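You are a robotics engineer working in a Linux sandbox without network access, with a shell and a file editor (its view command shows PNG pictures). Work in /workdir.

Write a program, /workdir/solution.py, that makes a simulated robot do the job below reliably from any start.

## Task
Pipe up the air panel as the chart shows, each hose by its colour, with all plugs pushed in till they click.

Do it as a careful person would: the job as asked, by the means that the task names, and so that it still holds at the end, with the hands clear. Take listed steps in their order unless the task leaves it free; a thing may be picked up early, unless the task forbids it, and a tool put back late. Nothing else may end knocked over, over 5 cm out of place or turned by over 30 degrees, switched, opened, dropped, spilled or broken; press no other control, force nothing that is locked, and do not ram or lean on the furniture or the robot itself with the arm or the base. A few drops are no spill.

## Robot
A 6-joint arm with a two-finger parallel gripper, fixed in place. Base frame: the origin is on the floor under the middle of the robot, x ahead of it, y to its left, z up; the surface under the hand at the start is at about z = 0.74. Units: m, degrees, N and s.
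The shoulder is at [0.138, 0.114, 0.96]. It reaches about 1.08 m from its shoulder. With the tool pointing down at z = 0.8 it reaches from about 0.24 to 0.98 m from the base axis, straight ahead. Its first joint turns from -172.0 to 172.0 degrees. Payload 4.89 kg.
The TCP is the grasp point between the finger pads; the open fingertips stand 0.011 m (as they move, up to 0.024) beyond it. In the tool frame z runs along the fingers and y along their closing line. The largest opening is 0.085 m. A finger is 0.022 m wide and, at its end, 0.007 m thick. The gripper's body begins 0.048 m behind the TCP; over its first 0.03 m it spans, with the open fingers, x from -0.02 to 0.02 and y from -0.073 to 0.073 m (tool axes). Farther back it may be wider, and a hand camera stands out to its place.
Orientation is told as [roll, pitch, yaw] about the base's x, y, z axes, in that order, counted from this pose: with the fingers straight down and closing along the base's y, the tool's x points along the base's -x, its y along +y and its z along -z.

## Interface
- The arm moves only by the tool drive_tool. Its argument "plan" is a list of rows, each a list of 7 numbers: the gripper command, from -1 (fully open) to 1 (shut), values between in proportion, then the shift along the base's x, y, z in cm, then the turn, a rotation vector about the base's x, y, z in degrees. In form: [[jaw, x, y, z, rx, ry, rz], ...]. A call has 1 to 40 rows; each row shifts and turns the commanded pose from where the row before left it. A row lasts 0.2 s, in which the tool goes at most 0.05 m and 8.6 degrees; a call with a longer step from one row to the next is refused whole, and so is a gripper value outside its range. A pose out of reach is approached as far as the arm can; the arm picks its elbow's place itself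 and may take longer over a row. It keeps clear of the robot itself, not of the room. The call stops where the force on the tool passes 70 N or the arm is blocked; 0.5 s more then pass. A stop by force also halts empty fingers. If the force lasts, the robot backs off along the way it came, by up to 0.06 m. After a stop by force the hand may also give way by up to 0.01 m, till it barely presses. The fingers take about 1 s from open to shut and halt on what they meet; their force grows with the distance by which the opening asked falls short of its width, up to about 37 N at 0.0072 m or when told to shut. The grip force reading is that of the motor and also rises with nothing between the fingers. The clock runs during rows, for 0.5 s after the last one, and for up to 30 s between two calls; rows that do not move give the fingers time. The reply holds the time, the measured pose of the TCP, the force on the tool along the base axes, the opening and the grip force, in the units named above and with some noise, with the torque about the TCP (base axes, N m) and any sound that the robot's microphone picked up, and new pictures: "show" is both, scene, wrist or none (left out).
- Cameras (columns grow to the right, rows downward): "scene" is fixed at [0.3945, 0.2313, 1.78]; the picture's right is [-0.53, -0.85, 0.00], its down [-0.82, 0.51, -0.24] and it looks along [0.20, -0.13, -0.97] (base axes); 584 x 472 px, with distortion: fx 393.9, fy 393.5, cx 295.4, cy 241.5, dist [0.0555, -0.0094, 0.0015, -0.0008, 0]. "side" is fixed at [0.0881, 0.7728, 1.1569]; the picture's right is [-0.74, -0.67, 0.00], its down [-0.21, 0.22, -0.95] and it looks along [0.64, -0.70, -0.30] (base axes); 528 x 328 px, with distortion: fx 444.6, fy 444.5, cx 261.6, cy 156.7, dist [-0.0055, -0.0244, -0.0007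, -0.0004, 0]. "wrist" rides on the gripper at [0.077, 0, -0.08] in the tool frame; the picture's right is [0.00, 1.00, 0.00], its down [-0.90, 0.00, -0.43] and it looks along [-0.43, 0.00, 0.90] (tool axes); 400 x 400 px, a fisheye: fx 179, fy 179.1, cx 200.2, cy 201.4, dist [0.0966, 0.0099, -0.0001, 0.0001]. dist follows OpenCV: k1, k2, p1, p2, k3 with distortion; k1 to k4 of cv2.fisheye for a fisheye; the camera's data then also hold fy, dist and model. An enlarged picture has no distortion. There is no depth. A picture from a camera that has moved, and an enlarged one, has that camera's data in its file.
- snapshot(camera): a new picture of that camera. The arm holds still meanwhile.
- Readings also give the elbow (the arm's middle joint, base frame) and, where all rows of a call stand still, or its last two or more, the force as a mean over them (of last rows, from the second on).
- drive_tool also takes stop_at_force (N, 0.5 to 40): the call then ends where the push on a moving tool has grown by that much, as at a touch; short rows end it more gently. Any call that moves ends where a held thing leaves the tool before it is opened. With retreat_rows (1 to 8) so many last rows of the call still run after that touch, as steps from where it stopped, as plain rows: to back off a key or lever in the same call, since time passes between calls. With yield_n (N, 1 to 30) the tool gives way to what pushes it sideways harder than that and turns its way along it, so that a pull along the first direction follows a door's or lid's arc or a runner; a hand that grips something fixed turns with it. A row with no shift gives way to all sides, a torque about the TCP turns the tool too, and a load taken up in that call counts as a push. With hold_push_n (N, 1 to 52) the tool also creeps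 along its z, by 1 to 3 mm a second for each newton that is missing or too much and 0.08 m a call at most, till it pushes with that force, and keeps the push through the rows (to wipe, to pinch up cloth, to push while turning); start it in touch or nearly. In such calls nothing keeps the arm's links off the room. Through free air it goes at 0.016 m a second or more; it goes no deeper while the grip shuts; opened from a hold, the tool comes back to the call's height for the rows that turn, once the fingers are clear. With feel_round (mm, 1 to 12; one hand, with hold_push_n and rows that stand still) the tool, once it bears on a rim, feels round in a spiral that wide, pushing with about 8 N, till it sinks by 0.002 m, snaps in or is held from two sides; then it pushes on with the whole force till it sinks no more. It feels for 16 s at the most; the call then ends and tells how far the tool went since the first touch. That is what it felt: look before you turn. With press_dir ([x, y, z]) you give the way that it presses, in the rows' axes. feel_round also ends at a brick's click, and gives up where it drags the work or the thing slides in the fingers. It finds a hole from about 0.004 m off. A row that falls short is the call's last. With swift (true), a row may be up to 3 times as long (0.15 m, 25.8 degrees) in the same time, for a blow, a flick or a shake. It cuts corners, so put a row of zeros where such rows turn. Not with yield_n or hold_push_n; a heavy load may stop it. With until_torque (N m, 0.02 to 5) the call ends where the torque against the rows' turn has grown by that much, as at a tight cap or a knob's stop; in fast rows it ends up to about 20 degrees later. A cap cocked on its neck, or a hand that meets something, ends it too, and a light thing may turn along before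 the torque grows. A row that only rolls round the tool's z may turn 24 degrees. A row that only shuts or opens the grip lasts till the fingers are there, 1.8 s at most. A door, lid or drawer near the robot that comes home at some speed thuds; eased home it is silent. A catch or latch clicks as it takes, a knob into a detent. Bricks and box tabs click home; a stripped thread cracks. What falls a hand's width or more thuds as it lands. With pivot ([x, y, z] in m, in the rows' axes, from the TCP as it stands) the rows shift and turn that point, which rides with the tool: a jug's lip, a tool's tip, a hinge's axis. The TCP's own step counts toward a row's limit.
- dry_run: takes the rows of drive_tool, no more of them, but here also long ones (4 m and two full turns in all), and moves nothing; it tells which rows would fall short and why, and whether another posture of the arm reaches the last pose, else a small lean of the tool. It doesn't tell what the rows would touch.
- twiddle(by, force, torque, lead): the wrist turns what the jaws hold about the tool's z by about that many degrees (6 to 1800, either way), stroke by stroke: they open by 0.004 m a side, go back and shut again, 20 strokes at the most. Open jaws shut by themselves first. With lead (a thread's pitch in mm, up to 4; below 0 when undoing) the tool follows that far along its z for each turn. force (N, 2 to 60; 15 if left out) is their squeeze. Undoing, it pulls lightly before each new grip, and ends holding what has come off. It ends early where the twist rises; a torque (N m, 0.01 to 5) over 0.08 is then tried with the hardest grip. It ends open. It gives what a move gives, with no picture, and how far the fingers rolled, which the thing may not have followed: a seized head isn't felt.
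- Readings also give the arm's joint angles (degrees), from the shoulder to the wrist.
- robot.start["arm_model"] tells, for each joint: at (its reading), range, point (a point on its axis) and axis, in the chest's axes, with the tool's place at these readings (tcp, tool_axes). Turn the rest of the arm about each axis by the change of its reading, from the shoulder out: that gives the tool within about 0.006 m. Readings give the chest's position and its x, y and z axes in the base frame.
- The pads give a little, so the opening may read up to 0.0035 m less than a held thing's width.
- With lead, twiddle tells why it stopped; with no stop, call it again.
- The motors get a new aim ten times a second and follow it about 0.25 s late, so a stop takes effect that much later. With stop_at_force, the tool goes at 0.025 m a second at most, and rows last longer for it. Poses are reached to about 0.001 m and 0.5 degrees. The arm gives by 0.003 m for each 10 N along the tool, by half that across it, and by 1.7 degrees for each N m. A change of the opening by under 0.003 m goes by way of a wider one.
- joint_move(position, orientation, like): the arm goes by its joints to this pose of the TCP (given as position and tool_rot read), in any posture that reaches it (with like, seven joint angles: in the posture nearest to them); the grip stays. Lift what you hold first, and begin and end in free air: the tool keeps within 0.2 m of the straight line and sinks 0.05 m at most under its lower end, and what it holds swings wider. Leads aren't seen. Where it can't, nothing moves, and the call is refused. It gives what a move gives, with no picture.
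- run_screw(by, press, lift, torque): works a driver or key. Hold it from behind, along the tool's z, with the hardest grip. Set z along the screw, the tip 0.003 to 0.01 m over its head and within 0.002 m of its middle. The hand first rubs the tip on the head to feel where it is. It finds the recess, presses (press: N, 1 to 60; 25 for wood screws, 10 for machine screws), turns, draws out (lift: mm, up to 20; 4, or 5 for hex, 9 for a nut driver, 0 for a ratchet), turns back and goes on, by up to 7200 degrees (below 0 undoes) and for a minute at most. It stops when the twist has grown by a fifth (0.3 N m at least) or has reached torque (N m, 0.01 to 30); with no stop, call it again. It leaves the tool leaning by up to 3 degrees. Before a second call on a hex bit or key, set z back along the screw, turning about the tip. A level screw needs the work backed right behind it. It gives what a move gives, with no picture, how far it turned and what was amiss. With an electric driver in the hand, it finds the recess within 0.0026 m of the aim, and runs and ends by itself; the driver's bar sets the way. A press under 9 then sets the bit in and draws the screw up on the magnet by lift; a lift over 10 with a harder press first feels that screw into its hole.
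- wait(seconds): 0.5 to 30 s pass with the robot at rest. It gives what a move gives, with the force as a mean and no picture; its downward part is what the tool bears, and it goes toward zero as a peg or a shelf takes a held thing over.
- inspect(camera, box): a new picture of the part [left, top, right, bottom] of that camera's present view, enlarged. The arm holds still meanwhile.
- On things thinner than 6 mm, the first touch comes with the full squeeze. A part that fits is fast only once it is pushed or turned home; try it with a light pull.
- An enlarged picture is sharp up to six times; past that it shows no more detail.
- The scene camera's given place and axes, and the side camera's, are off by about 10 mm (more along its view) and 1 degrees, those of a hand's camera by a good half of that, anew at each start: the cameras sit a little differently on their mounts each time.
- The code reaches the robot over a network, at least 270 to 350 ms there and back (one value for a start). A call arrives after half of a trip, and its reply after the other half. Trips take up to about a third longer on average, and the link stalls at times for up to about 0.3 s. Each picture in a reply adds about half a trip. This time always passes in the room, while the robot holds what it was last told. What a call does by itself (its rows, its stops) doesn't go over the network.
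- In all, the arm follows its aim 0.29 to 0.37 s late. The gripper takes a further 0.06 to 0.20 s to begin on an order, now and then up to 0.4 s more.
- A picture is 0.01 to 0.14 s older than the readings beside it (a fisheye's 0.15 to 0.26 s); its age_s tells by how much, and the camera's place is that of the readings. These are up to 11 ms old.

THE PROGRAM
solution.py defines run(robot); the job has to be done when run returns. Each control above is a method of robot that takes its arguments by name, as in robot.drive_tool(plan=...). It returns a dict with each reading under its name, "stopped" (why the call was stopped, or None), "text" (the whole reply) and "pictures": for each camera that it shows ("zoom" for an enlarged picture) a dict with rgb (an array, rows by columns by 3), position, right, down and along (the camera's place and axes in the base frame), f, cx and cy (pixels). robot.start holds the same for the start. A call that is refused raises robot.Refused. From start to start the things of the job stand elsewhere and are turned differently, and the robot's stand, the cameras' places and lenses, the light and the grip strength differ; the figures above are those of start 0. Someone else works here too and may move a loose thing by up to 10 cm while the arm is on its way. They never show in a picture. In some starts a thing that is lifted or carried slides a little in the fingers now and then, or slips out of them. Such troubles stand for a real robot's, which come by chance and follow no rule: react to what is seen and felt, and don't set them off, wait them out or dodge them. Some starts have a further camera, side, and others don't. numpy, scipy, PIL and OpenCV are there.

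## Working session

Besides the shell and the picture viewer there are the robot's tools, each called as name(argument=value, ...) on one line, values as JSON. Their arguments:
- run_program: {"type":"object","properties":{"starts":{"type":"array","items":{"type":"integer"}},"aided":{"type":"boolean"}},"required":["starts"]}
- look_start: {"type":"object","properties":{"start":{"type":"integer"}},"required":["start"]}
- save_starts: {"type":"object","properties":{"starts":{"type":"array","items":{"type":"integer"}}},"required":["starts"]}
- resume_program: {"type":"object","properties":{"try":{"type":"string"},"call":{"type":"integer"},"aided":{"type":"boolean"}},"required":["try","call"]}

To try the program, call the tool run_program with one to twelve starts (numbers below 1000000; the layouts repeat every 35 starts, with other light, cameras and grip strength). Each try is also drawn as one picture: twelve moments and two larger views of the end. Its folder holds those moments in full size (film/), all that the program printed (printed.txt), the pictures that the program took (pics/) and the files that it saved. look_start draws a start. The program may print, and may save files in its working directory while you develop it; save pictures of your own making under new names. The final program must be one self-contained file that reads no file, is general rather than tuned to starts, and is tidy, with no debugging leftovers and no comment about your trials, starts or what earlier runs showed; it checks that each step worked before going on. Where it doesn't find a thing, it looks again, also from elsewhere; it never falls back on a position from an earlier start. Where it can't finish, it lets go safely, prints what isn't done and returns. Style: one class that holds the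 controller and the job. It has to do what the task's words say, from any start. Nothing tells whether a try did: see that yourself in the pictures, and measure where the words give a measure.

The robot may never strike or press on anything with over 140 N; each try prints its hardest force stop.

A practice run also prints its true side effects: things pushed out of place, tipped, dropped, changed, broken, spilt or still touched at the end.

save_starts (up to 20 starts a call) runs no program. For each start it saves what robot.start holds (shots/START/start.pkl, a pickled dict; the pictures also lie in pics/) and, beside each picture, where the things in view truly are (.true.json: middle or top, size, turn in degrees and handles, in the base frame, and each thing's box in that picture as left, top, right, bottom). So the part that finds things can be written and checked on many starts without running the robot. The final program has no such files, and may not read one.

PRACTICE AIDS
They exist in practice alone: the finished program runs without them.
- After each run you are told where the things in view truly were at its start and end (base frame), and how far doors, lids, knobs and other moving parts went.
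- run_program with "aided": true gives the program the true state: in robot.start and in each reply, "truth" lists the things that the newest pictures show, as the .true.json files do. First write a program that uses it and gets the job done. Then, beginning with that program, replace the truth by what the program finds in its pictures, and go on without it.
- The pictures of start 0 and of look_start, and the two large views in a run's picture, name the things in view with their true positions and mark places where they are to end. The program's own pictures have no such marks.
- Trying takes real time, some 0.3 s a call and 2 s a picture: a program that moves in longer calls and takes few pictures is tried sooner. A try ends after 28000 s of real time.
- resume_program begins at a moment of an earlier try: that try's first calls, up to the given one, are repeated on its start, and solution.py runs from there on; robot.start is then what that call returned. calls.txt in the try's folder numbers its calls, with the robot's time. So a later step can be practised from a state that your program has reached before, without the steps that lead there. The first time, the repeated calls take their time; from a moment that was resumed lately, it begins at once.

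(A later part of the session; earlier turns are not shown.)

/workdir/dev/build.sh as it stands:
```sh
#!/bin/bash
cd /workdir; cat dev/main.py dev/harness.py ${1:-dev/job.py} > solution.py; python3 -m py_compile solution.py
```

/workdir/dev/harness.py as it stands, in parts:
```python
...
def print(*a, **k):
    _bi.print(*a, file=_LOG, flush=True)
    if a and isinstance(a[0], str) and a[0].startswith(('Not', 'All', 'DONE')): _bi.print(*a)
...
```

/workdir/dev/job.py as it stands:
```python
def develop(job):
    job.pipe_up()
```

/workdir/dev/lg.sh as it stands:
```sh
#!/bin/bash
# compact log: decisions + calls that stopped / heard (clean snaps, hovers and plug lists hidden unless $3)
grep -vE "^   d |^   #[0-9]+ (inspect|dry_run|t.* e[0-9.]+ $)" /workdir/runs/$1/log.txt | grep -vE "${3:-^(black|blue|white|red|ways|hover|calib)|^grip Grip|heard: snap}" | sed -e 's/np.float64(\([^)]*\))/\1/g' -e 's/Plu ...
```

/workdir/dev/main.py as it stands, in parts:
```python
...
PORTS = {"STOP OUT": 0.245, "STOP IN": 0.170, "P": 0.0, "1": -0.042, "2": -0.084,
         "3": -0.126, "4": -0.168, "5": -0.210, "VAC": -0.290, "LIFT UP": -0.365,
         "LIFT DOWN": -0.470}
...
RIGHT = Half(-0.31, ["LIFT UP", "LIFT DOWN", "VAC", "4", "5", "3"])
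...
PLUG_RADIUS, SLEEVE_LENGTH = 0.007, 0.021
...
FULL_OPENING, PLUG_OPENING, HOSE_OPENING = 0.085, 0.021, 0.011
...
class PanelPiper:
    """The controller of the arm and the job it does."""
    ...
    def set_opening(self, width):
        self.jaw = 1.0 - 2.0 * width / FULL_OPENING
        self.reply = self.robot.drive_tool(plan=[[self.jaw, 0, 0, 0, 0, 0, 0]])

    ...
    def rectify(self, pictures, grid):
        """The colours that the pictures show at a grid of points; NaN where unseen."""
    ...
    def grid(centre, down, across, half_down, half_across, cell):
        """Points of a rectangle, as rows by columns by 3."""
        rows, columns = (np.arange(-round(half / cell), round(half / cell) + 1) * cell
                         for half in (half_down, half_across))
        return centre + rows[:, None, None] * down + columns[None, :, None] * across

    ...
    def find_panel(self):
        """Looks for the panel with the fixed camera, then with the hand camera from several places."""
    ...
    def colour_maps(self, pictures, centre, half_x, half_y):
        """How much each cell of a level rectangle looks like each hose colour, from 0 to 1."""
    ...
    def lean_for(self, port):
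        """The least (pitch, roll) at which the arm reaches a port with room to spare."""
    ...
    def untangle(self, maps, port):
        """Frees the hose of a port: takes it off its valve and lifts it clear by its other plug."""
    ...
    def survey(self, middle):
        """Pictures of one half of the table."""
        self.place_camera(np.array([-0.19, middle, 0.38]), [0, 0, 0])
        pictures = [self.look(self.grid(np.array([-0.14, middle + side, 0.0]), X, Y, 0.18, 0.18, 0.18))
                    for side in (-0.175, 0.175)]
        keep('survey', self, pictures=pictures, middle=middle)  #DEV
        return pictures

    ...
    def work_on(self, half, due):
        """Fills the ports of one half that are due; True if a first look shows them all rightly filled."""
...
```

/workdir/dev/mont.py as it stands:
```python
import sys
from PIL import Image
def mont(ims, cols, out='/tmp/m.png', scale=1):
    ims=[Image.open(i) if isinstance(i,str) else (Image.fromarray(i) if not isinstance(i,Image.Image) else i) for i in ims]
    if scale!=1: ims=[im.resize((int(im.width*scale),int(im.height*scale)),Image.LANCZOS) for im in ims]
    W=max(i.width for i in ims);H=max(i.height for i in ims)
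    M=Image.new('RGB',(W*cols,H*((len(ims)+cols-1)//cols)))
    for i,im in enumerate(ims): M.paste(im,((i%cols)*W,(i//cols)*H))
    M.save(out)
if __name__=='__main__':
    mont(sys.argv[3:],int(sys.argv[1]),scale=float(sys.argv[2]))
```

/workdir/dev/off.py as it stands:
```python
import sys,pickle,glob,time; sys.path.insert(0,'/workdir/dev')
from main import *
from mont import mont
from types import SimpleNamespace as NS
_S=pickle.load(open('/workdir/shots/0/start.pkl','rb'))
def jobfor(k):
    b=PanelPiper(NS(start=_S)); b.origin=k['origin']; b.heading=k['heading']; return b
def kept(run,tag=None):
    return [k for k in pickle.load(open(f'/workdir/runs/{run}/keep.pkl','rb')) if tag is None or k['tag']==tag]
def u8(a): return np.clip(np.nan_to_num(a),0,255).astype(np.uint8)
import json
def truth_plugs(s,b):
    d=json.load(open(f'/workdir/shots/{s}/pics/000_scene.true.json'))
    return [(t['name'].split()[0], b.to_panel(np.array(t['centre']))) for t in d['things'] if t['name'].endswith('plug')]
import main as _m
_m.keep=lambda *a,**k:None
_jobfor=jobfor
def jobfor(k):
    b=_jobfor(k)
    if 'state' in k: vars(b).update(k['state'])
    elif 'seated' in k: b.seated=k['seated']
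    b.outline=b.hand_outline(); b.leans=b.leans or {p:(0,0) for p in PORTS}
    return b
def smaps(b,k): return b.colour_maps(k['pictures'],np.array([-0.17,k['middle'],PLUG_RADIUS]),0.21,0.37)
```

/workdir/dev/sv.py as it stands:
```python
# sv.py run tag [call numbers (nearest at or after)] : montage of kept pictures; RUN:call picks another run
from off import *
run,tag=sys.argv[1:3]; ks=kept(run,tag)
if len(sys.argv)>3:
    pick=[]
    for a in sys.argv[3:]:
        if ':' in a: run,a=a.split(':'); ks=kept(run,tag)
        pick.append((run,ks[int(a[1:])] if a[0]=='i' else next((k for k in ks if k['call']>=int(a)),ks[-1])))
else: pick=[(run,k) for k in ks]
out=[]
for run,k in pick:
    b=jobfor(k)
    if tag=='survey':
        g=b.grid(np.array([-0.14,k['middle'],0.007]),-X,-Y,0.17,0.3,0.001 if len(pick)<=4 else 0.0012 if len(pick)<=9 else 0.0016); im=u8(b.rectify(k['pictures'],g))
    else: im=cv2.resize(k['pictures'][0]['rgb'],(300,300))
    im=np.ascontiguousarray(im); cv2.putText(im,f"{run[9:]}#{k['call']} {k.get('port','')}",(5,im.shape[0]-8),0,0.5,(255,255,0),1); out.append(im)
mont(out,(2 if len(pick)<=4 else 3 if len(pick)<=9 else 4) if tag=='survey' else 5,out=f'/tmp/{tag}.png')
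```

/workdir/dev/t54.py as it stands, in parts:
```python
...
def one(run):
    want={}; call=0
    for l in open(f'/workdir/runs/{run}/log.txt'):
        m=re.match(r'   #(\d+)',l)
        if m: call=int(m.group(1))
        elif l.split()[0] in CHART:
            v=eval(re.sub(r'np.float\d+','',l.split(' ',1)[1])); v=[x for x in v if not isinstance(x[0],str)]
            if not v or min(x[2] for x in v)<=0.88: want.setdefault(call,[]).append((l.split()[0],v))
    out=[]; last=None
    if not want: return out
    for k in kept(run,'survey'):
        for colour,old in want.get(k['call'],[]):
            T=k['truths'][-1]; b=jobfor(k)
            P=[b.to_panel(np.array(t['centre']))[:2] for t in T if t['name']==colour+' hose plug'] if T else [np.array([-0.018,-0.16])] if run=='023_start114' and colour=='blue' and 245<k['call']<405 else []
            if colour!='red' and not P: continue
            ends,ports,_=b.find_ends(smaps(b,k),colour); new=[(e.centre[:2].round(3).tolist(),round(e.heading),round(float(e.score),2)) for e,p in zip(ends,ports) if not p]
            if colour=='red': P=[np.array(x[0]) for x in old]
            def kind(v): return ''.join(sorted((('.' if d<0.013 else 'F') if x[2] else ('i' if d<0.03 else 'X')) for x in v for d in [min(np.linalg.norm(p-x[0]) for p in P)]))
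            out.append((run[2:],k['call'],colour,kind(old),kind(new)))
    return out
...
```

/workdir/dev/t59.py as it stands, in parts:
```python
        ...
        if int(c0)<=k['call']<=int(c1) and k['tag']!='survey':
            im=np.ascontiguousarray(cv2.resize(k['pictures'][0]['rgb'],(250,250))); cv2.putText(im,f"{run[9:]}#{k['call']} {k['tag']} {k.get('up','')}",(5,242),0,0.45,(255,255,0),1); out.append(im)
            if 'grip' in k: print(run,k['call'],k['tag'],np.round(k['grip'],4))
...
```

```bash
cd /workdir/dev; ls ../runs | tail -4; python3 an.py 033 | cut -c1-1200; ./lg.sh 033_start307 | cut -c1-130 | head -70
```

```text
031_start309
031_start310
031_start311
033_start307
033_start307 seat_lost_1_0.0_0.004@4 seat_gap_STOP_OUT_1.0_0.0055@4 seat_lost_2_0.0_0.0045@4 seat_lost_P_0.0_0.0058@4|P seat_lost_LIFT_UP_0.0_-0.0025@33 seat_lost_5_0.0_-0.0022@33 seat_lost_3_0.0_-0.0028@33 seat_lost_4_0.0_0.0098@33 seat_lost_LIFT_DOWN_0.0_-0.0028@33 seat_lost_VAC_0.0_0.0053@33|(blue) tug87@33|UP|(blue) tug2@61|DOWN clutter_0.17@75|VAC|VAC|3 tug8@117 stop@122|3 clutter_0.18@129 stop@132 seat_gap_VAC_0.85_0.002@137 stop@142|3 tug10@147|(blue) tug2@159|5|3 tug11@189|4 clutter_0.05@203|3 tug4@219|3|(black) tug2@250|(black) tug2@262|1 tug3@276|1|2
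seat lost 1 0.0 0.004
seat gap STOP OUT 1.0 0.005
seat lost 2 0.0 0.004
seat lost P 0.0 0.005
--> 'red', ([-0.072, -0.106]), -94.0 snp.float32(0.904)) P
seat lost LIFT UP 0.0 -0.002
seat lost 5 0.0 -0.002
seat lost 3 0.0 -0.002
seat lost 4 0.0 0.009
seat lost LIFT DOWN 0.0 -0.002
seat lost VAC 0.0 0.005
--> 'blue', ([-0.262, -0.297]), 62.0 snp.float32(1.068)) None
tug 87 [-0.274 -0.431  0.   ] 59 (0, 0) -> [-0.174 -0.531] plug to [-0.213 -0.404] 0.056
--> 'blue', ([-0.153, -0.411]), 90.0 snp.float32(1.050)) LIFT UP
--> 'blue', ([-0.278, -0.297]), 98.0 snp.float32(1.068)) None
tug 2 [-0.273 -0.325  0.   ] -76 (0, 0) -> [-0.233 -0.325] plug to [-0.238 -0.297] 0.066
--> 'blue', ([-0.108, -0.221]), 106.0 snp.float32(1.037)) LIFT DOWN
clutter 0.17
retreat
--> 'white', ([-0.129, -0.123]), 98.0 snp.float32(0.991)) VAC
--> 'white', ([-0.186, -0.133]), 96.0 snp.float32(1.008)) VAC
--> 'blue', ([-0.113, -0.267]), 60.0 snp.float32(0.863)) 3
grip None
tug 8 [-0.139 -0.31   0.   ] 57 (0, 0) -> [-0.169 -0.28 ] plug to [-0.143 -0.237] 0.066
   #122 t1333.9 n16 p[0.698, -0.035, 0.767] F[0.3, 0.0, 1.3] o0.011 ["stopped in row 16: force
--> 'blue', ([-0.108, -0.271]), 58.0 snp.float32(0.869)) 3
clutter 0.18
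   #132 t1357.6 n16 p[0.73, 0.002, 0.775] F[0.5, -0.6, 1.6] o0.021 ["stopped in row 15: force
seat gap VAC 0.85 0.002
   #142 t1376.5 n8 p[0.814, -0.015, 0.799] F[-1.4, -1.6, 1.0] o0.014 ["stopped in row 5: force
--> 'blue', ([-0.105, -0.275]), 58.0 snp.float32(0.869)) 3
tug 10 [-0.14  -0.325  0.   ] 50 (0, 0) -> [-0.2   -0.315] plug to [-0.163 -0.268] 0.064
--> 'blue', ([-0.265, -0.278]), 108.0 snp.float32(1.068)) None
tug 2 [-0.255 -0.307  0.   ] -72 (0, 0) -> [-0.225 -0.307] plug to [-0.235 -0.278] 0.067
--> 'blue', ([-0.235, -0.275]), 106.0 snp.float32(1.066)) 5
--> 'blue', ([-0.106, -0.283]), 20.0 snp.float32(1.027)) 3
grip None
tug 11 [-0.165 -0.304  0.   ] 34 (0, 0) -> [-0.205 -0.244] plug to [-0.146 -0.228] 0.063
--> 'white', ([-0.102, -0.346]), -42.0 snp.float32(0.966)) 4
clutter 0.05
--> 'blue', ([-0.093, -0.226]), 14.0 snp.float32(0.725)) 3
grip None
tug 4 [-0.125 -0.234  0.   ] 23 (0, 0) -> [-0.155 -0.214] plug to [-0.123 -0.206] 0.066
--> 'blue', ([-0.116, -0.188]), 38.0 snp.float32(0.994)) 3
--> 'black', ([-0.238,  0.08 ]), -114.0 snp.float32(1.017)) None
tug 2 [-0.225  0.108  0.   ] 66 (0, 0) -> [-0.225  0.018] plug to [-0.238 -0.01 ] 0.087
--> 'black', ([-0.235, -0.013]), -114.0 snp.float32(0.958)) None
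tug 2 [-0.225  0.012  0.   ] 67 (0, 0) -> [-0.225 -0.078] plug to [-0.235 -0.103] 0.088
--> 'black', ([-0.026,  0.137]), -24.0 snp.float32(0.951)) 1
grip None
tug 3 [-0.058  0.152  0.   ] -27 (-12, 0) -> [-0.118  0.142] plug to [-0.086  0.127] 0.063
--> 'black', ([-0.054,  0.112]), -52.0 snp.float32(0.849)) 1
retreat
--> 'black', ([-0.237, -0.121]), -122.0 snp.float32(0.927)) 2
All hoses are plugged in.
```

```bash
cd /workdir/dev; python3 - <<'E'
from off import *
print([(k['call'],round(k['middle'],2)) for k in kept('033_start307','survey')])
E
```

```text
[(4, 0.12), (14, 0.12), (30, 0.12), (33, -0.31), (45, -0.31), (61, -0.31), (73, -0.31), (89, -0.31), (99, -0.31), (115, -0.31), (127, -0.31), (137, -0.24), (147, -0.24), (159, -0.24), (171, -0.38), (187, -0.31), (201, -0.31), (217, -0.31), (231, -0.31), (247, -0.31), (250, 0.12), (262, 0.12), (274, 0.19), (288, 0.19), (304, 0.12), (320, 0.12), (323, -0.31)]
```

```bash
cd /workdir/dev; cat > job_tangle.py <<'E'
# forces VAC before DOWN (tangles), then forces untangle where it did not come by itself
_unt = PanelPiper.untangle
def _logged(self, maps, port):
    print("seat untangle", port); self.untangled = True
    _unt(self, maps, port)
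PanelPiper.untangle = _logged
def force(job, half, port):
    pictures = job.survey(half.middle)
    job.untangle(job.colour_maps(pictures, np.array([-0.17, half.middle, PLUG_RADIUS]), 0.21, 0.37), port)
    for _ in range(3):
        if job.work_on(half, half.ports): break
def develop(job):
    job.untangled = False
    job.set_opening(PLUG_OPENING)
    assert job.find_panel()
    job.leans = {port: job.lean_for(port) for port in PORTS}
    for due in (["LIFT UP"], ["VAC"], ["LIFT DOWN"], ["4"]):
        job.work_on(RIGHT, due)
    for _ in range(3):
        if job.work_on(RIGHT, RIGHT.ports): break
    print("seat PHASE2")
    if not job.untangled:
        force(job, RIGHT, "VAC")
        force(job, RIGHT, "3")
    print("DONE", sorted(job.seated), job.gaps)
E
./build.sh dev/job_tangle.py
```

```text
(no output)
```

run_program(starts=[27,62,132,307,310,8])

```text
start 27: the program ran to its end; ended at 1256 s after 468 calls; force stops 0; side effects: none; picture: runs/034_start27/film.png
truly, at the start (base frame, m): black air hose middle [0.672, 0.456, 0.743]; black hose plug middle [0.614, 0.33, 0.747], turned 163.0 degrees; black hose plug middle [0.668, 0.317, 0.747], turned 166.0 degrees; black air hose middle [0.736, 0.542, 0.744]; black hose plug middle [0.75, 0.418, 0.747], turned 25.0 degrees; black hose plug middle [0.793, 0.407, 0.747], turned 16.0 degrees; blue air hose middle [0.544, -0.152, 0.731]; blue hose plug middle [0.583, -0.021, 0.747], turned 149.0 degrees; blue hose plug middle [0.632, -0.05, 0.747], turned 148.0 degrees; white air hose middle [0.687, 0.068, 0.743]; white hose plug middle [0.65, 0.147, 0.747], turned -60.0 degrees; white hose plug middle [0.706, 0.153, 0.747], turned -93.0 degrees; blue air hose middle [0.739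, -0.074, 0.743]; blue hose plug middle [0.674, 0.048, 0.747], turned 148.0 degrees; blue hose plug middle [0.727, 0.064, 0.747], turned -136.0 degrees; red air hose middle [0.768, 0.29, 0.746]
truly, at the end (base frame, m): black air hose middle [0.672, 0.456, 0.743]; black hose plug middle [0.614, 0.33, 0.747], turned 163.0 degrees; black hose plug middle [0.668, 0.317, 0.747], turned 166.0 degrees; black air hose middle [0.736, 0.542, 0.744]; black hose plug middle [0.75, 0.418, 0.747], turned 25.0 degrees; black hose plug middle [0.793, 0.407, 0.747], turned 16.0 degrees; blue air hose middle [0.726, -0.027, 0.759]; blue hose plug middle [0.824, 0.149, 0.78], turned 94.0 degrees; blue hose plug middle [0.824, -0.195, 0.78], turned 90.0 degrees; white air hose middle [0.751, 0.038, 0.767]; white hose plug middle [0.824, 0.107, 0.78], turned -90.0 degrees; white hose plug middle [0.824, -0.015, 0.78], turned 97.0 degrees; blue air hose middle [0.696, -0.023, 0.754]; blue hose plug middle [0.824, 0.065, 0.78], turned -108.0 degrees; blue hose plug middle [0.824, -0.09, 0.78], turned 95.0 degrees; red air hose middle [0.768, 0.29, 0.746]
DONE ['3', '4', '5', 'AIR', 'LIFT DOWN', 'LIFT UP', 'VAC'] {}

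start 62: the program ran to its end; ended at 1062 s after 393 calls; force stops 0; side effects: none; picture: runs/034_start62/film.png
truly, at the start (base frame, m): black air hose middle [0.672, 0.455, 0.743]; black hose plug middle [0.614, 0.33, 0.747], turned 163.0 degrees; black hose plug middle [0.668, 0.317, 0.747], turned 166.0 degrees; black air hose middle [0.736, 0.542, 0.744]; black hose plug middle [0.75, 0.418, 0.747], turned 25.0 degrees; black hose plug middle [0.793, 0.407, 0.747], turned 16.0 degrees; blue air hose middle [0.544, -0.153, 0.731]; blue hose plug middle [0.583, -0.021, 0.747], turned 149.0 degrees; blue hose plug middle [0.632, -0.05, 0.747], turned 148.0 degrees; white air hose middle [0.687, 0.068, 0.743]; white hose plug middle [0.65, 0.147, 0.747], turned -60.0 degrees; white hose plug middle [0.706, 0.153, 0.747], turned -93.0 degrees; blue air hose middle [0.739, -0.075, 0.743]; blue hose plug middle [0.674, 0.048, 0.747], turned 148.0 degrees; blue hose plug middle [0.727, 0.064, 0.747], turned -136.0 degrees; red air hose middle [0.768, 0.29, 0.746]
truly, at the end (base frame, m): black air hose middle [0.672, 0.455, 0.743]; black hose plug middle [0.614, 0.33, 0.747], turned 163.0 degrees; black hose plug middle [0.668, 0.317, 0.747], turned 166.0 degrees; black air hose middle [0.736, 0.542, 0.744]; black hose plug middle [0.75, 0.418, 0.747], turned 25.0 degrees; black hose plug middle [0.793, 0.407, 0.747], turned 16.0 degrees; blue air hose middle [0.703, 0.012, 0.757]; blue hose plug middle [0.824, 0.065, 0.78], turned 92.0 degrees; blue hose plug middle [0.824, -0.09, 0.78], turned 90.0 degrees; white air hose middle [0.76, 0.027, 0.774]; white hose plug middle [0.823, 0.107, 0.781], turned 94.0 degrees; white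 hose plug middle [0.823, -0.015, 0.78], turned -112.0 degrees; blue air hose middle [0.744, -0.018, 0.766]; blue hose plug middle [0.824, 0.149, 0.78], turned 90.0 degrees; blue hose plug middle [0.824, -0.195, 0.78], turned -106.0 degrees; red air hose middle [0.768, 0.29, 0.746]
DONE ['3', '4', '5', 'AIR', 'LIFT DOWN', 'LIFT UP', 'VAC'] {}

start 132: the program ran to its end; ended at 786 s after 288 calls; force stops 0; side effects: none; picture: runs/034_start132/film.png
truly, at the start (base frame, m): black air hose middle [0.672, 0.455, 0.743]; black hose plug middle [0.614, 0.33, 0.747], turned 163.0 degrees; black hose plug middle [0.668, 0.317, 0.747], turned 166.0 degrees; black air hose middle [0.736, 0.542, 0.744]; black hose plug middle [0.75, 0.418, 0.747], turned 25.0 degrees; black hose plug middle [0.793, 0.407, 0.747], turned 16.0 degrees; blue air hose middle [0.544, -0.153, 0.731]; blue hose plug middle [0.583, -0.021, 0.747], turned 149.0 degrees; blue hose plug middle [0.632, -0.05, 0.747], turned 148.0 degrees; white air hose middle [0.687, 0.068, 0.743]; white hose plug middle [0.65, 0.147, 0.747], turned -60.0 degrees; white hose plug middle [0.706, 0.153, 0.747], turned -93.0 degrees; blue air hose middle [0.739, -0.075, 0.743]; blue hose plug middle [0.674, 0.048, 0.747], turned 148.0 degrees; blue hose plug middle [0.727, 0.064, 0.747], turned -136.0 degrees; red air hose middle [0.768, 0.29, 0.746]
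truly, at the end (base frame, m): black air hose middle [0.672, 0.455, 0.743]; black hose plug middle [0.614, 0.33, 0.747], turned 163.0 degrees; black hose plug middle [0.668, 0.317, 0.747], turned 166.0 degrees; black air hose middle [0.736, 0.542, 0.744]; black hose plug middle [0.75, 0.418, 0.747], turned 25.0 degrees; black hose plug middle [0.793, 0.407, 0.747], turned 16.0 degrees; blue air hose middle [0.758, -0.023, 0.771]; blue hose plug middle [0.824, 0.149, 0.779], turned 104.0 degrees; blue hose plug middle [0.824, -0.195, 0.78], turned 90.0 degrees; white air hose middle [0.749, 0.039, 0.765]; white hose plug middle [0.824, 0.107, 0.78], turned 90.0 degrees; white hose plug middle [0.824, -0.015, 0.78], turned -77.0 degrees; blue air hose middle [0.695, -0.019, 0.757]; blue hose plug middle [0.824, 0.065, 0.779], turned 106.0 degrees; blue hose plug middle [0.824, -0.09, 0.78], turned 98.0 degrees; red air hose middle [0.768, 0.29, 0.746]
DONE ['3', '4', '5', 'AIR', 'LIFT DOWN', 'LIFT UP', 'VAC'] {}

start 307: the program ran to its end; ended at 1144 s after 435 calls; force stops 0; side effects: none; picture: runs/034_start307/film.png
truly, at the start (base frame, m): black air hose middle [0.672, 0.455, 0.743]; black hose plug middle [0.614, 0.33, 0.747], turned 163.0 degrees; black hose plug middle [0.668, 0.317, 0.747], turned 166.0 degrees; black air hose middle [0.736, 0.542, 0.744]; black hose plug middle [0.75, 0.418, 0.747], turned 25.0 degrees; black hose plug middle [0.793, 0.407, 0.747], turned 16.0 degrees; blue air hose middle [0.544, -0.153, 0.731]; blue hose plug middle [0.583, -0.021, 0.747], turned 149.0 degrees; blue hose plug middle [0.632, -0.05, 0.747], turned 148.0 degrees; white air hose middle [0.687, 0.068, 0.743]; white hose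 plug middle [0.65, 0.147, 0.747], turned -60.0 degrees; white hose plug middle [0.706, 0.153, 0.747], turned -93.0 degrees; blue air hose middle [0.739, -0.075, 0.743]; blue hose plug middle [0.674, 0.048, 0.747], turned 148.0 degrees; blue hose plug middle [0.727, 0.064, 0.747], turned -136.0 degrees; red air hose middle [0.768, 0.29, 0.746]
truly, at the end (base frame, m): black air hose middle [0.672, 0.455, 0.743]; black hose plug middle [0.614, 0.33, 0.747], turned 163.0 degrees; black hose plug middle [0.668, 0.317, 0.747], turned 166.0 degrees; black air hose middle [0.736, 0.542, 0.744]; black hose plug middle [0.75, 0.418, 0.747], turned 25.0 degrees; black hose plug middle [0.793, 0.407, 0.747], turned 16.0 degrees; blue air hose middle [0.781, 0.03, 0.764]; blue hose plug middle [0.824, 0.065, 0.78], turned 90.0 degrees; blue hose plug middle [0.824, -0.09, 0.78], turned 90.0 degrees; white air hose middle [0.751, 0.054, 0.763]; white hose plug middle [0.824, 0.107, 0.78], turned -84.0 degrees; white hose plug middle [0.823, -0.015, 0.78], turned -126.0 degrees; blue air hose middle [0.737, -0.029, 0.77]; blue hose plug middle [0.824, -0.195, 0.779], turned -99.0 degrees; blue hose plug middle [0.824, 0.149, 0.78], turned 89.0 degrees; red air hose middle [0.768, 0.29, 0.746]
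DONE ['3', '4', '5', 'AIR', 'LIFT DOWN', 'LIFT UP', 'VAC'] {}

start 310: the program ran to its end; ended at 1845 s after 708 calls; force stops 0; side effects: none; picture: runs/034_start310/film.png
truly, at the start (base frame, m): black air hose middle [0.575, 0.588, 0.742]; black hose plug middle [0.487, 0.481, 0.747], turned -20.0 degrees; black hose plug middle [0.537, 0.455, 0.747], turned -18.0 degrees; black air hose middle [0.693, 0.692, 0.742]; black hose plug middle [0.645, 0.562, 0.747], turned -1.0 degrees; black hose plug middle [0.701, 0.554, 0.747], turned 1.0 degrees; blue air hose middle [0.615, 0.085, 0.742]; blue hose plug middle [0.594, 0.222, 0.747], turned -163.0 degrees; blue hose plug middle [0.65, 0.219, 0.747], turned -12.0 degrees; white air hose middle [0.512, 0.293, 0.743]; white hose plug middle [0.474, 0.371, 0.747], turned -45.0 degrees; white hose plug middle [0.529, 0.379, 0.747], turned -111.0 degrees; blue air hose middle [0.682, -0.003, 0.743]; blue hose plug middle [0.603, 0.109, 0.747], turned -161.0 degrees; blue hose plug middle [0.66, 0.135, 0.747], turned 14.0 degrees; red air hose middle [0.69, 0.416, 0.746]
truly, at the end (base frame, m): black air hose middle [0.575, 0.588, 0.742]; black hose plug middle [0.487, 0.481, 0.747], turned -20.0 degrees; black hose plug middle [0.537, 0.455, 0.747], turned -18.0 degrees; black air hose middle [0.693, 0.692, 0.742]; black hose plug middle [0.645, 0.562, 0.747], turned -1.0 degrees; black hose plug middle [0.701, 0.554, 0.747], turned 1.0 degrees; blue air hose middle [0.632, 0.158, 0.77]; blue hose plug middle [0.723, 0.215, 0.78], turned 89.0 degrees; blue hose plug middle [0.723, 0.06, 0.78], turned 89.0 degrees; white air hose middle [0.701, 0.207, 0.775]; white hose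 plug middle [0.724, 0.257, 0.78], turned 91.0 degrees; white hose plug middle [0.724, 0.135, 0.78], turned 60.0 degrees; blue air hose middle [0.635, 0.136, 0.78]; blue hose plug middle [0.724, -0.045, 0.78], turned 90.0 degrees; blue hose plug middle [0.724, 0.299, 0.78], turned 90.0 degrees; red air hose middle [0.69, 0.416, 0.746]
DONE ['3', '4', '5', 'AIR', 'LIFT DOWN', 'LIFT UP', 'VAC'] {}

start 8: the program ran to its end; ended at 700 s after 257 calls; force stops 0; side effects: none; picture: runs/034_start8/film.png
truly, at the start (base frame, m): black air hose middle [0.689, 0.528, 0.742]; black hose plug middle [0.658, 0.388, 0.747], turned 0.0 degrees; black hose plug middle [0.714, 0.397, 0.747], turned 33.0 degrees; black air hose middle [0.768, 0.597, 0.742]; black hose plug middle [0.748, 0.47, 0.747], turned 14.0 degrees; black hose plug middle [0.803, 0.454, 0.747], turned -180.0 degrees; blue air hose middle [0.632, -0.044, 0.742]; blue hose plug middle [0.666, 0.091, 0.747], turned 154.0 degrees; blue hose plug middle [0.717, 0.066, 0.747], turned 154.0 degrees; white air hose middle [0.752, 0.222, 0.743]; white hose plug middle [0.694, 0.287, 0.747], turned -12.0 degrees; white hose plug middle [0.745, 0.309, 0.747], turned -29.0 degrees; blue air hose middle [0.81, -0.155, 0.742]; blue hose plug middle [0.785, -0.019, 0.747], turned -171.0 degrees; blue hose plug middle [0.841, -0.02, 0.747], turned -172.0 degrees; red air hose middle [0.807, 0.335, 0.748]
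truly, at the end (base frame, m): black air hose middle [0.689, 0.528, 0.742]; black hose plug middle [0.658, 0.388, 0.747], turned 0.0 degrees; black hose plug middle [0.714, 0.397, 0.747], turned 33.0 degrees; black air hose middle [0.768, 0.597, 0.742]; black hose plug middle [0.748, 0.47, 0.747], turned 14.0 degrees; black hose plug middle [0.803, 0.454, 0.747], turned -180.0 degrees; blue air hose middle [0.774, 0.024, 0.76]; blue hose plug middle [0.874, 0.199, 0.78], turned 88.0 degrees; blue hose plug middle [0.874, -0.145, 0.78], turned 96.0 degrees; white air hose middle [0.802, 0.086, 0.765]; white hose plug middle [0.874, 0.157, 0.781], turned -78.0 degrees; white hose plug middle [0.874, 0.035, 0.78], turned -88.0 degrees; blue air hose middle [0.744, 0.037, 0.755]; blue hose plug middle [0.874, 0.115, 0.78], turned 105.0 degrees; blue hose plug middle [0.874, -0.04, 0.78], turned -94.0 degrees; red air hose middle [0.824, 0.324, 0.748]
DONE ['3', '4', '5', 'AIR', 'LIFT DOWN', 'LIFT UP', 'VAC'] {}
```

```bash
cd /workdir/dev
python3 an.py 034 | sed -E 's/ ?(clutter_[0-9.]+|unseen)@[0-9]+//g; s/tug[0-9]+@/t/g; s/seat_gap_/gap/g; s/_[01]\.[0-9]+_0\.00/:/g' | cut -c1-1500
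```

```text
034_start132 |UP t22|UP|VAC|DOWN|(blue) t91|4|5 t124|5|3 t154|3 seat_PHASE2@183 seat_untangle_VAC@186 !pop@191 put_back@191 !pop@199|4|4 gap5:15@230 stop@235 seat_untangle_3@246 !pop@251 put_back@251 !pop@259|3
034_start27 |UP t22|UP|VAC|DOWN|(blue) t91 stop@96|4|5 t124 stop@129|3|5 t150|5 stop@170 put_back@170 gap3:18@176 stop@181|5 gap3:1@205 stop@210 seat_PHASE2@218 seat_untangle_VAC@221 !pop@226 put_back@226 !pop@234|4 gapLIFT_DOWN:05@249 stop@254|4|4|4|4 t272|4 t277|4|4 t302 gapVAC:15@314 stop@319|4 stop@335 put_back@353 gap5:1@359 stop@364|4 stop@380 stop@384 stop@388 stop@392 put_back@398|4 seat_untangle_3@426 !pop@431 put_back@431 !pop@439|3
034_start307 |UP !thud@28|(blue) t39|(blue) t51|VAC|(blue) t82|(blue) t94|DOWN stop@111|DOWN stop@121|4|(blue) t154|3|(blue) t182|5 seat_PHASE2@213 seat_untangle_VAC@216 !pop@221 put_back@221 stop@222 !pop@229 gap3:2@239 stop@244|4 t251 stop@256|4 t263 stop@268|4|4 t278|4 t290 stop@295|4 t302 stop@307|4|4 t325 stop@332 gapVAC:23@337 stop@342|4 t349|4 seat_untangle_3@383 !pop@388 put_back@388 !pop@396|3 gapLIFT_DOWN:13@422 stop@427
034_start310 |(white) t20|UP|(blue) t51|VAC|DOWN t84|DOWN stop@99|4|5|3 stop@159 seat_PHASE2@171 seat_untangle_VAC@174 !pop@179 put_back@179 stop@180 !pop@187|4 t199 stop@206 !pop, pop, thud@209 seat_lost_LIFT_UP_0.0_-0.003@211 seat_lost_LIFT_DOWN_0.0_-0.003@211 gap3:18@211 stop@216|4|(blue) t237 stop@242 gapVAC:08@247 stop@252|(blue) t257 gap3:05@269 stop@274|(blue) t279 stop@284|(blue) t289|UP stop@306|UP stop@316|DOWN stop@326|(blue) t331|(blue) t343|(blue) t355|(blue) t367|UP stop@384|DOWN|UP t405 stop@410 gap5:2@415 stop@420|UP|UP t430 stop@437|UP t442 stop@449 !pop, thud@452 gapLIFT_DOWN:18@454 seat_lost_3_0.0_-0.003@454 stop@459|UP|UP t471 stop@478 gapLIFT_DOWN:18@483 gap4:05@483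 stop@488 stop@495|UP t502 stop@509|UP stop@525 stop@529 stop@533 stop@537|3 t548 stop@553 gapVAC:28@558 seat_untangle_VAC@558 !pop@563 put_back@563 !pop@571|4 gapLIFT_UP:05@597 stop@602|3|3 t612|3|3|3 t635|3 seat_untangle_3@666 !pop@671 put_back@671 !pop@679 stop@680|3
034_start62 |UP|VAC|DOWN|4|3|5 seat_PHASE2@131 seat_untangle_VAC@134 !pop@139 put_back@139 !pop@147|4|4 stop@173 stop@177 stop@181 stop@185 stop@189 put_back@191 !thud@195|4 t197 stop@204 !pop@206 seat_lost_3_0.0_-0.003@209|3|4 t227|4 t234|4 t239|4 t251|4 t256|4 t268|4 stop@291 stop@295 stop@299 stop@303 stop@307 put_back@309|4 t315 stop@320|4 stop@336 seat_untangle_3@351 !pop@356 put_back@356 !pop@364|3
034_start8 |(blue) t20|UP|VAC|DOWN|4|5|3 seat_PHASE2@143 seat_untangle_VAC@146 !pop@151 put_back@151 !pop@159|4 t171 stop@178 gap3:23@183 stop@188|4 seat_untangle_3@215 !pop@220 put_back@220 !pop@228|3
```

```bash
cd /workdir/dev; cat > t60.py <<'E'
from off import *
import re
out=[]
for run in sys.argv[1:]:
    ks=kept(run,'survey'); call=0; us=[]
    for l in open(f'/workdir/runs/{run}/log.txt'):
        m=re.match(r'   #(\d+)',l)
        if m: call=int(m.group(1))
        if l.startswith('seat untangle'): us.append(call)
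    i=[n for n,k in enumerate(ks) if k['call']==us[-1]][0]
    for k in (ks[i],ks[i+1],ks[-1]):
        b=jobfor(k); mid=-0.29 if k['middle']<0 else 0.08
        g=b.grid(np.array([-0.15,mid,0.015]),-X,-Y,0.16,0.25,0.0013); im=np.ascontiguousarray(u8(b.rectify(k['pictures'],g)))
        cv2.putText(im,f"{run[9:]}#{k['call']}",(5,im.shape[0]-8),0,0.5,(255,255,0),1); out.append(im)
mont(out,3,out='/tmp/t60.png')
E
python3 t60.py 034_start132 034_start27 034_start307 034_start310 034_start62
```

```text
(no output)
```

View /tmp/t60.png

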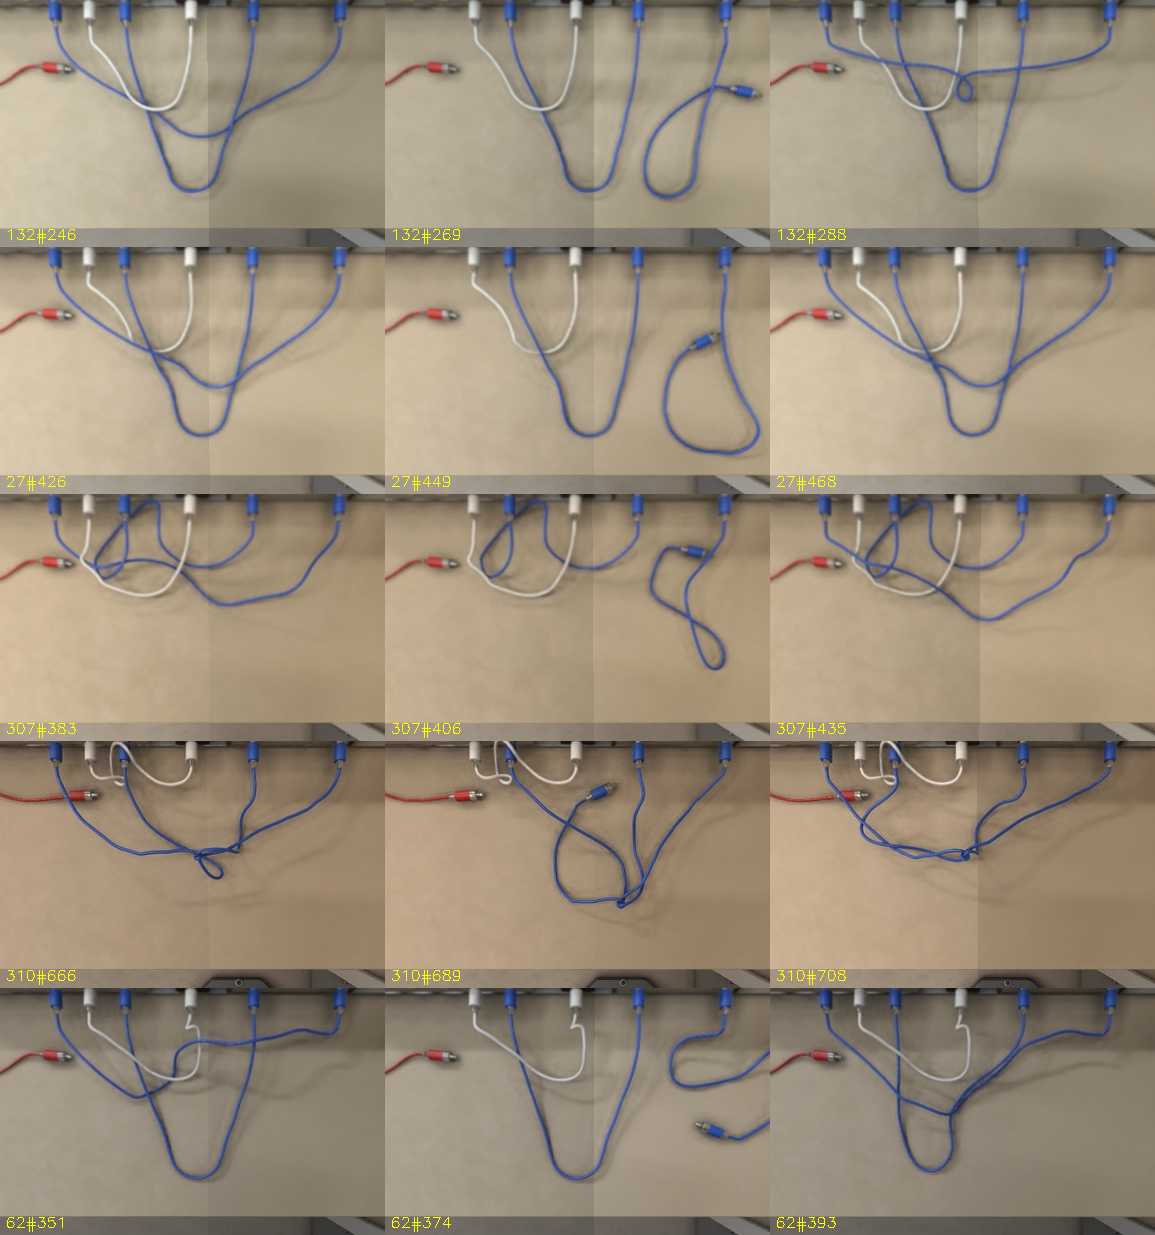

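```bash
cd /workdir/runs; f(){ grep -E "^   #($2) " $1/log.txt | cut -c1-190; echo; }; f 034_start310 '20[2-9]'; f 034_start310 '44[5-9]|45[0-2]'; f 034_start62 '20[0-7]'; f 034_start307 '2[4-9]'
```

```text
   #202 t531.5 n1 p[0.7311, 0.0997, 0.9011] r[0.0, 0.1, -48.0] F[0.7, 0.2, 0.2] o0.0112 e86.7 
   #203 t533.6 n6 p[0.6757, 0.1556, 0.8349] r[0.0, 0.1, -48.0] F[-1.5, -0.1, -0.1] o0.0112 e98.5 
   #204 t537.8 n16 p[0.6767, 0.1546, 0.7651] r[0.0, 0.1, -48.0] F[0.4, -0.5, -0.3] o0.0112 e100.3 
   #205 t539.3 n1 p[0.6767, 0.1547, 0.7651] r[0.0, 0.1, -48.0] F[-0.5, -0.8, -0.3] o0.002 e100.3 
   #206 t549.5 n29 p[0.5825, 0.0655, 0.7943] r[0.3, -0.1, -48.2] F[1.2, 1.8, -0.7] o0.002 e119.1 ["stopped in row 25: the force on the tool changed by as much as was asked; the commanded pos
   #207 t551.0 n1 p[0.5829, 0.0659, 0.7945] r[0.5, -0.1, -48.3] F[2.6, 2.6, -0.4] o0.0217 e119.2 
   #208 t552.8 n4 p[0.5833, 0.0669, 0.8634] r[0.6, -0.4, -48.2] F[8.2, -0.4, -4.5] o0.0217 e116.3 
   #209 t555.5 n9 p[0.6227, 0.1152, 1.0405] r[0.0, 0.4, 0.0] F[0.5, 0.5, 0.4] o0.0213 e93.1 ['heard: pop, pop, thud']

   #445 t1165.7 n1 p[0.6309, 0.0859, 0.9004] r[0.0, 0.0, -87.8] F[0.2, 0.5, -1.1] o0.0108 e105.3 
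   #446 t1167.9 n6 p[0.6208, 0.1618, 0.8348] r[0.0, 0.0, -87.8] F[-0.3, 0.4, -0.6] o0.0108 e107.8 
   #447 t1172.0 n16 p[0.6211, 0.1624, 0.7642] r[0.1, 0.0, -87.8] F[-0.4, 0.9, 0.2] o0.0108 e109.8 
   #448 t1173.3 n1 p[0.6211, 0.1624, 0.7643] r[0.1, 0.0, -88.3] F[0.5, -0.2, -0.9] o0.0013 e109.8 
   #449 t1179.6 n24 p[0.5787, 0.196, 0.7944] r[0.0, 0.0, -88.2] F[1.8, -3.4, -0.9] o0.0013 e114.2 ["stopped in row 16: the force on the tool changed by as much as was asked; the commanded po
   #450 t1181.6 n1 p[0.5791, 0.1964, 0.794] r[0.0, 0.0, -88.3] F[0.5, 0.1, -0.2] o0.0208 e114.1 
   #451 t1183.3 n4 p[0.5789, 0.1967, 0.864] r[-0.1, -0.1, -88.4] F[8.1, 0.8, -6.7] o0.0217 e111.2 
   #452 t1187.1 n14 p[0.6214, 0.0451, 1.0407] r[0.2, 0.3, -0.2] F[0.4, 0.3, -0.9] o0.0209 e94.9 ['heard: pop, thud']

   #200 t530.2 n1 p[0.8319, 0.1248, 0.8992] r[0.0, 0.1, 30.8] F[-0.2, 0.3, 0.1] o0.0106 e63.6 
   #201 t532.4 n6 p[0.7467, 0.075, 0.8328] r[-0.1, -11.7, 30.9] F[0.2, -0.5, 0.0] o0.0106 e97.0 
   #202 t536.6 n16 p[0.7592, 0.0829, 0.7671] r[0.0, -12.1, 30.9] F[0.6, 0.1, 1.1] o0.0106 e96.2 
   #203 t538.1 n1 p[0.7593, 0.0828, 0.7673] r[0.0, -12.1, 30.9] F[0.1, 0.7, 0.2] o0.0061 e96.2 
   #204 t544.2 n22 p[0.6881, 0.0804, 0.7972] r[-0.1, -12.5, 30.8] F[2.0, 0.7, 0.1] o0.0061 e109.1 ["stopped in row 15: the force on the tool changed by as much as was asked; the commanded po
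   #205 t545.6 n1 p[0.6887, 0.0798, 0.7975] r[-0.4, -12.3, 30.7] F[5.7, 1.3, -0.6] o0.021 e109.0 
   #206 t547.4 n4 p[0.676, 0.0736, 0.8656] r[-0.1, -12.0, 31.1] F[0.2, -0.2, -0.7] o0.021 e108.7 ['heard: pop']
   #207 t549.9 n8 p[0.7225, 0.0359, 1.0401] r[0.0, -0.1, 0.1] F[0.1, 0.5, -0.4] o0.021 e77.7 

   #24 t52.9 n6 p[0.6276, -0.0554, 0.8345] r[0.1, 0.0, 58.0] F[-0.2, 0.5, 0.6] o0.0214 e110.0 
   #25 t57.0 n16 p[0.6268, -0.0554, 0.7655] r[0.1, 0.0, 58.0] F[-0.3, 0.2, 0.0] o0.0214 e112.2 
   #26 t58.5 n1 p[0.6268, -0.0554, 0.7654] r[0.1, 0.0, 58.0] F[0.8, -0.4, -0.4] o0.0135 e112.2 
   #27 inspect 
   #28 t69.5 n17 p[0.7793, -0.0912, 0.8078] r[-0.1, 0.0, 0.1] F[-0.2, 0.2, -0.1] o0.0135 e81.5 ['heard: thud']
   #29 t71.6 n6 p[0.7944, -0.0893, 0.7989] r[-0.1, 0.0, 0.1] F[-1.4, 0.2, -0.1] o0.0135 e78.5 
```

```bash
cd /workdir/dev; python3 sv.py 034_start310 survey 199 211 442 454 034_start62:197 209 034_start307:20 39
```

```text
(no output)
```

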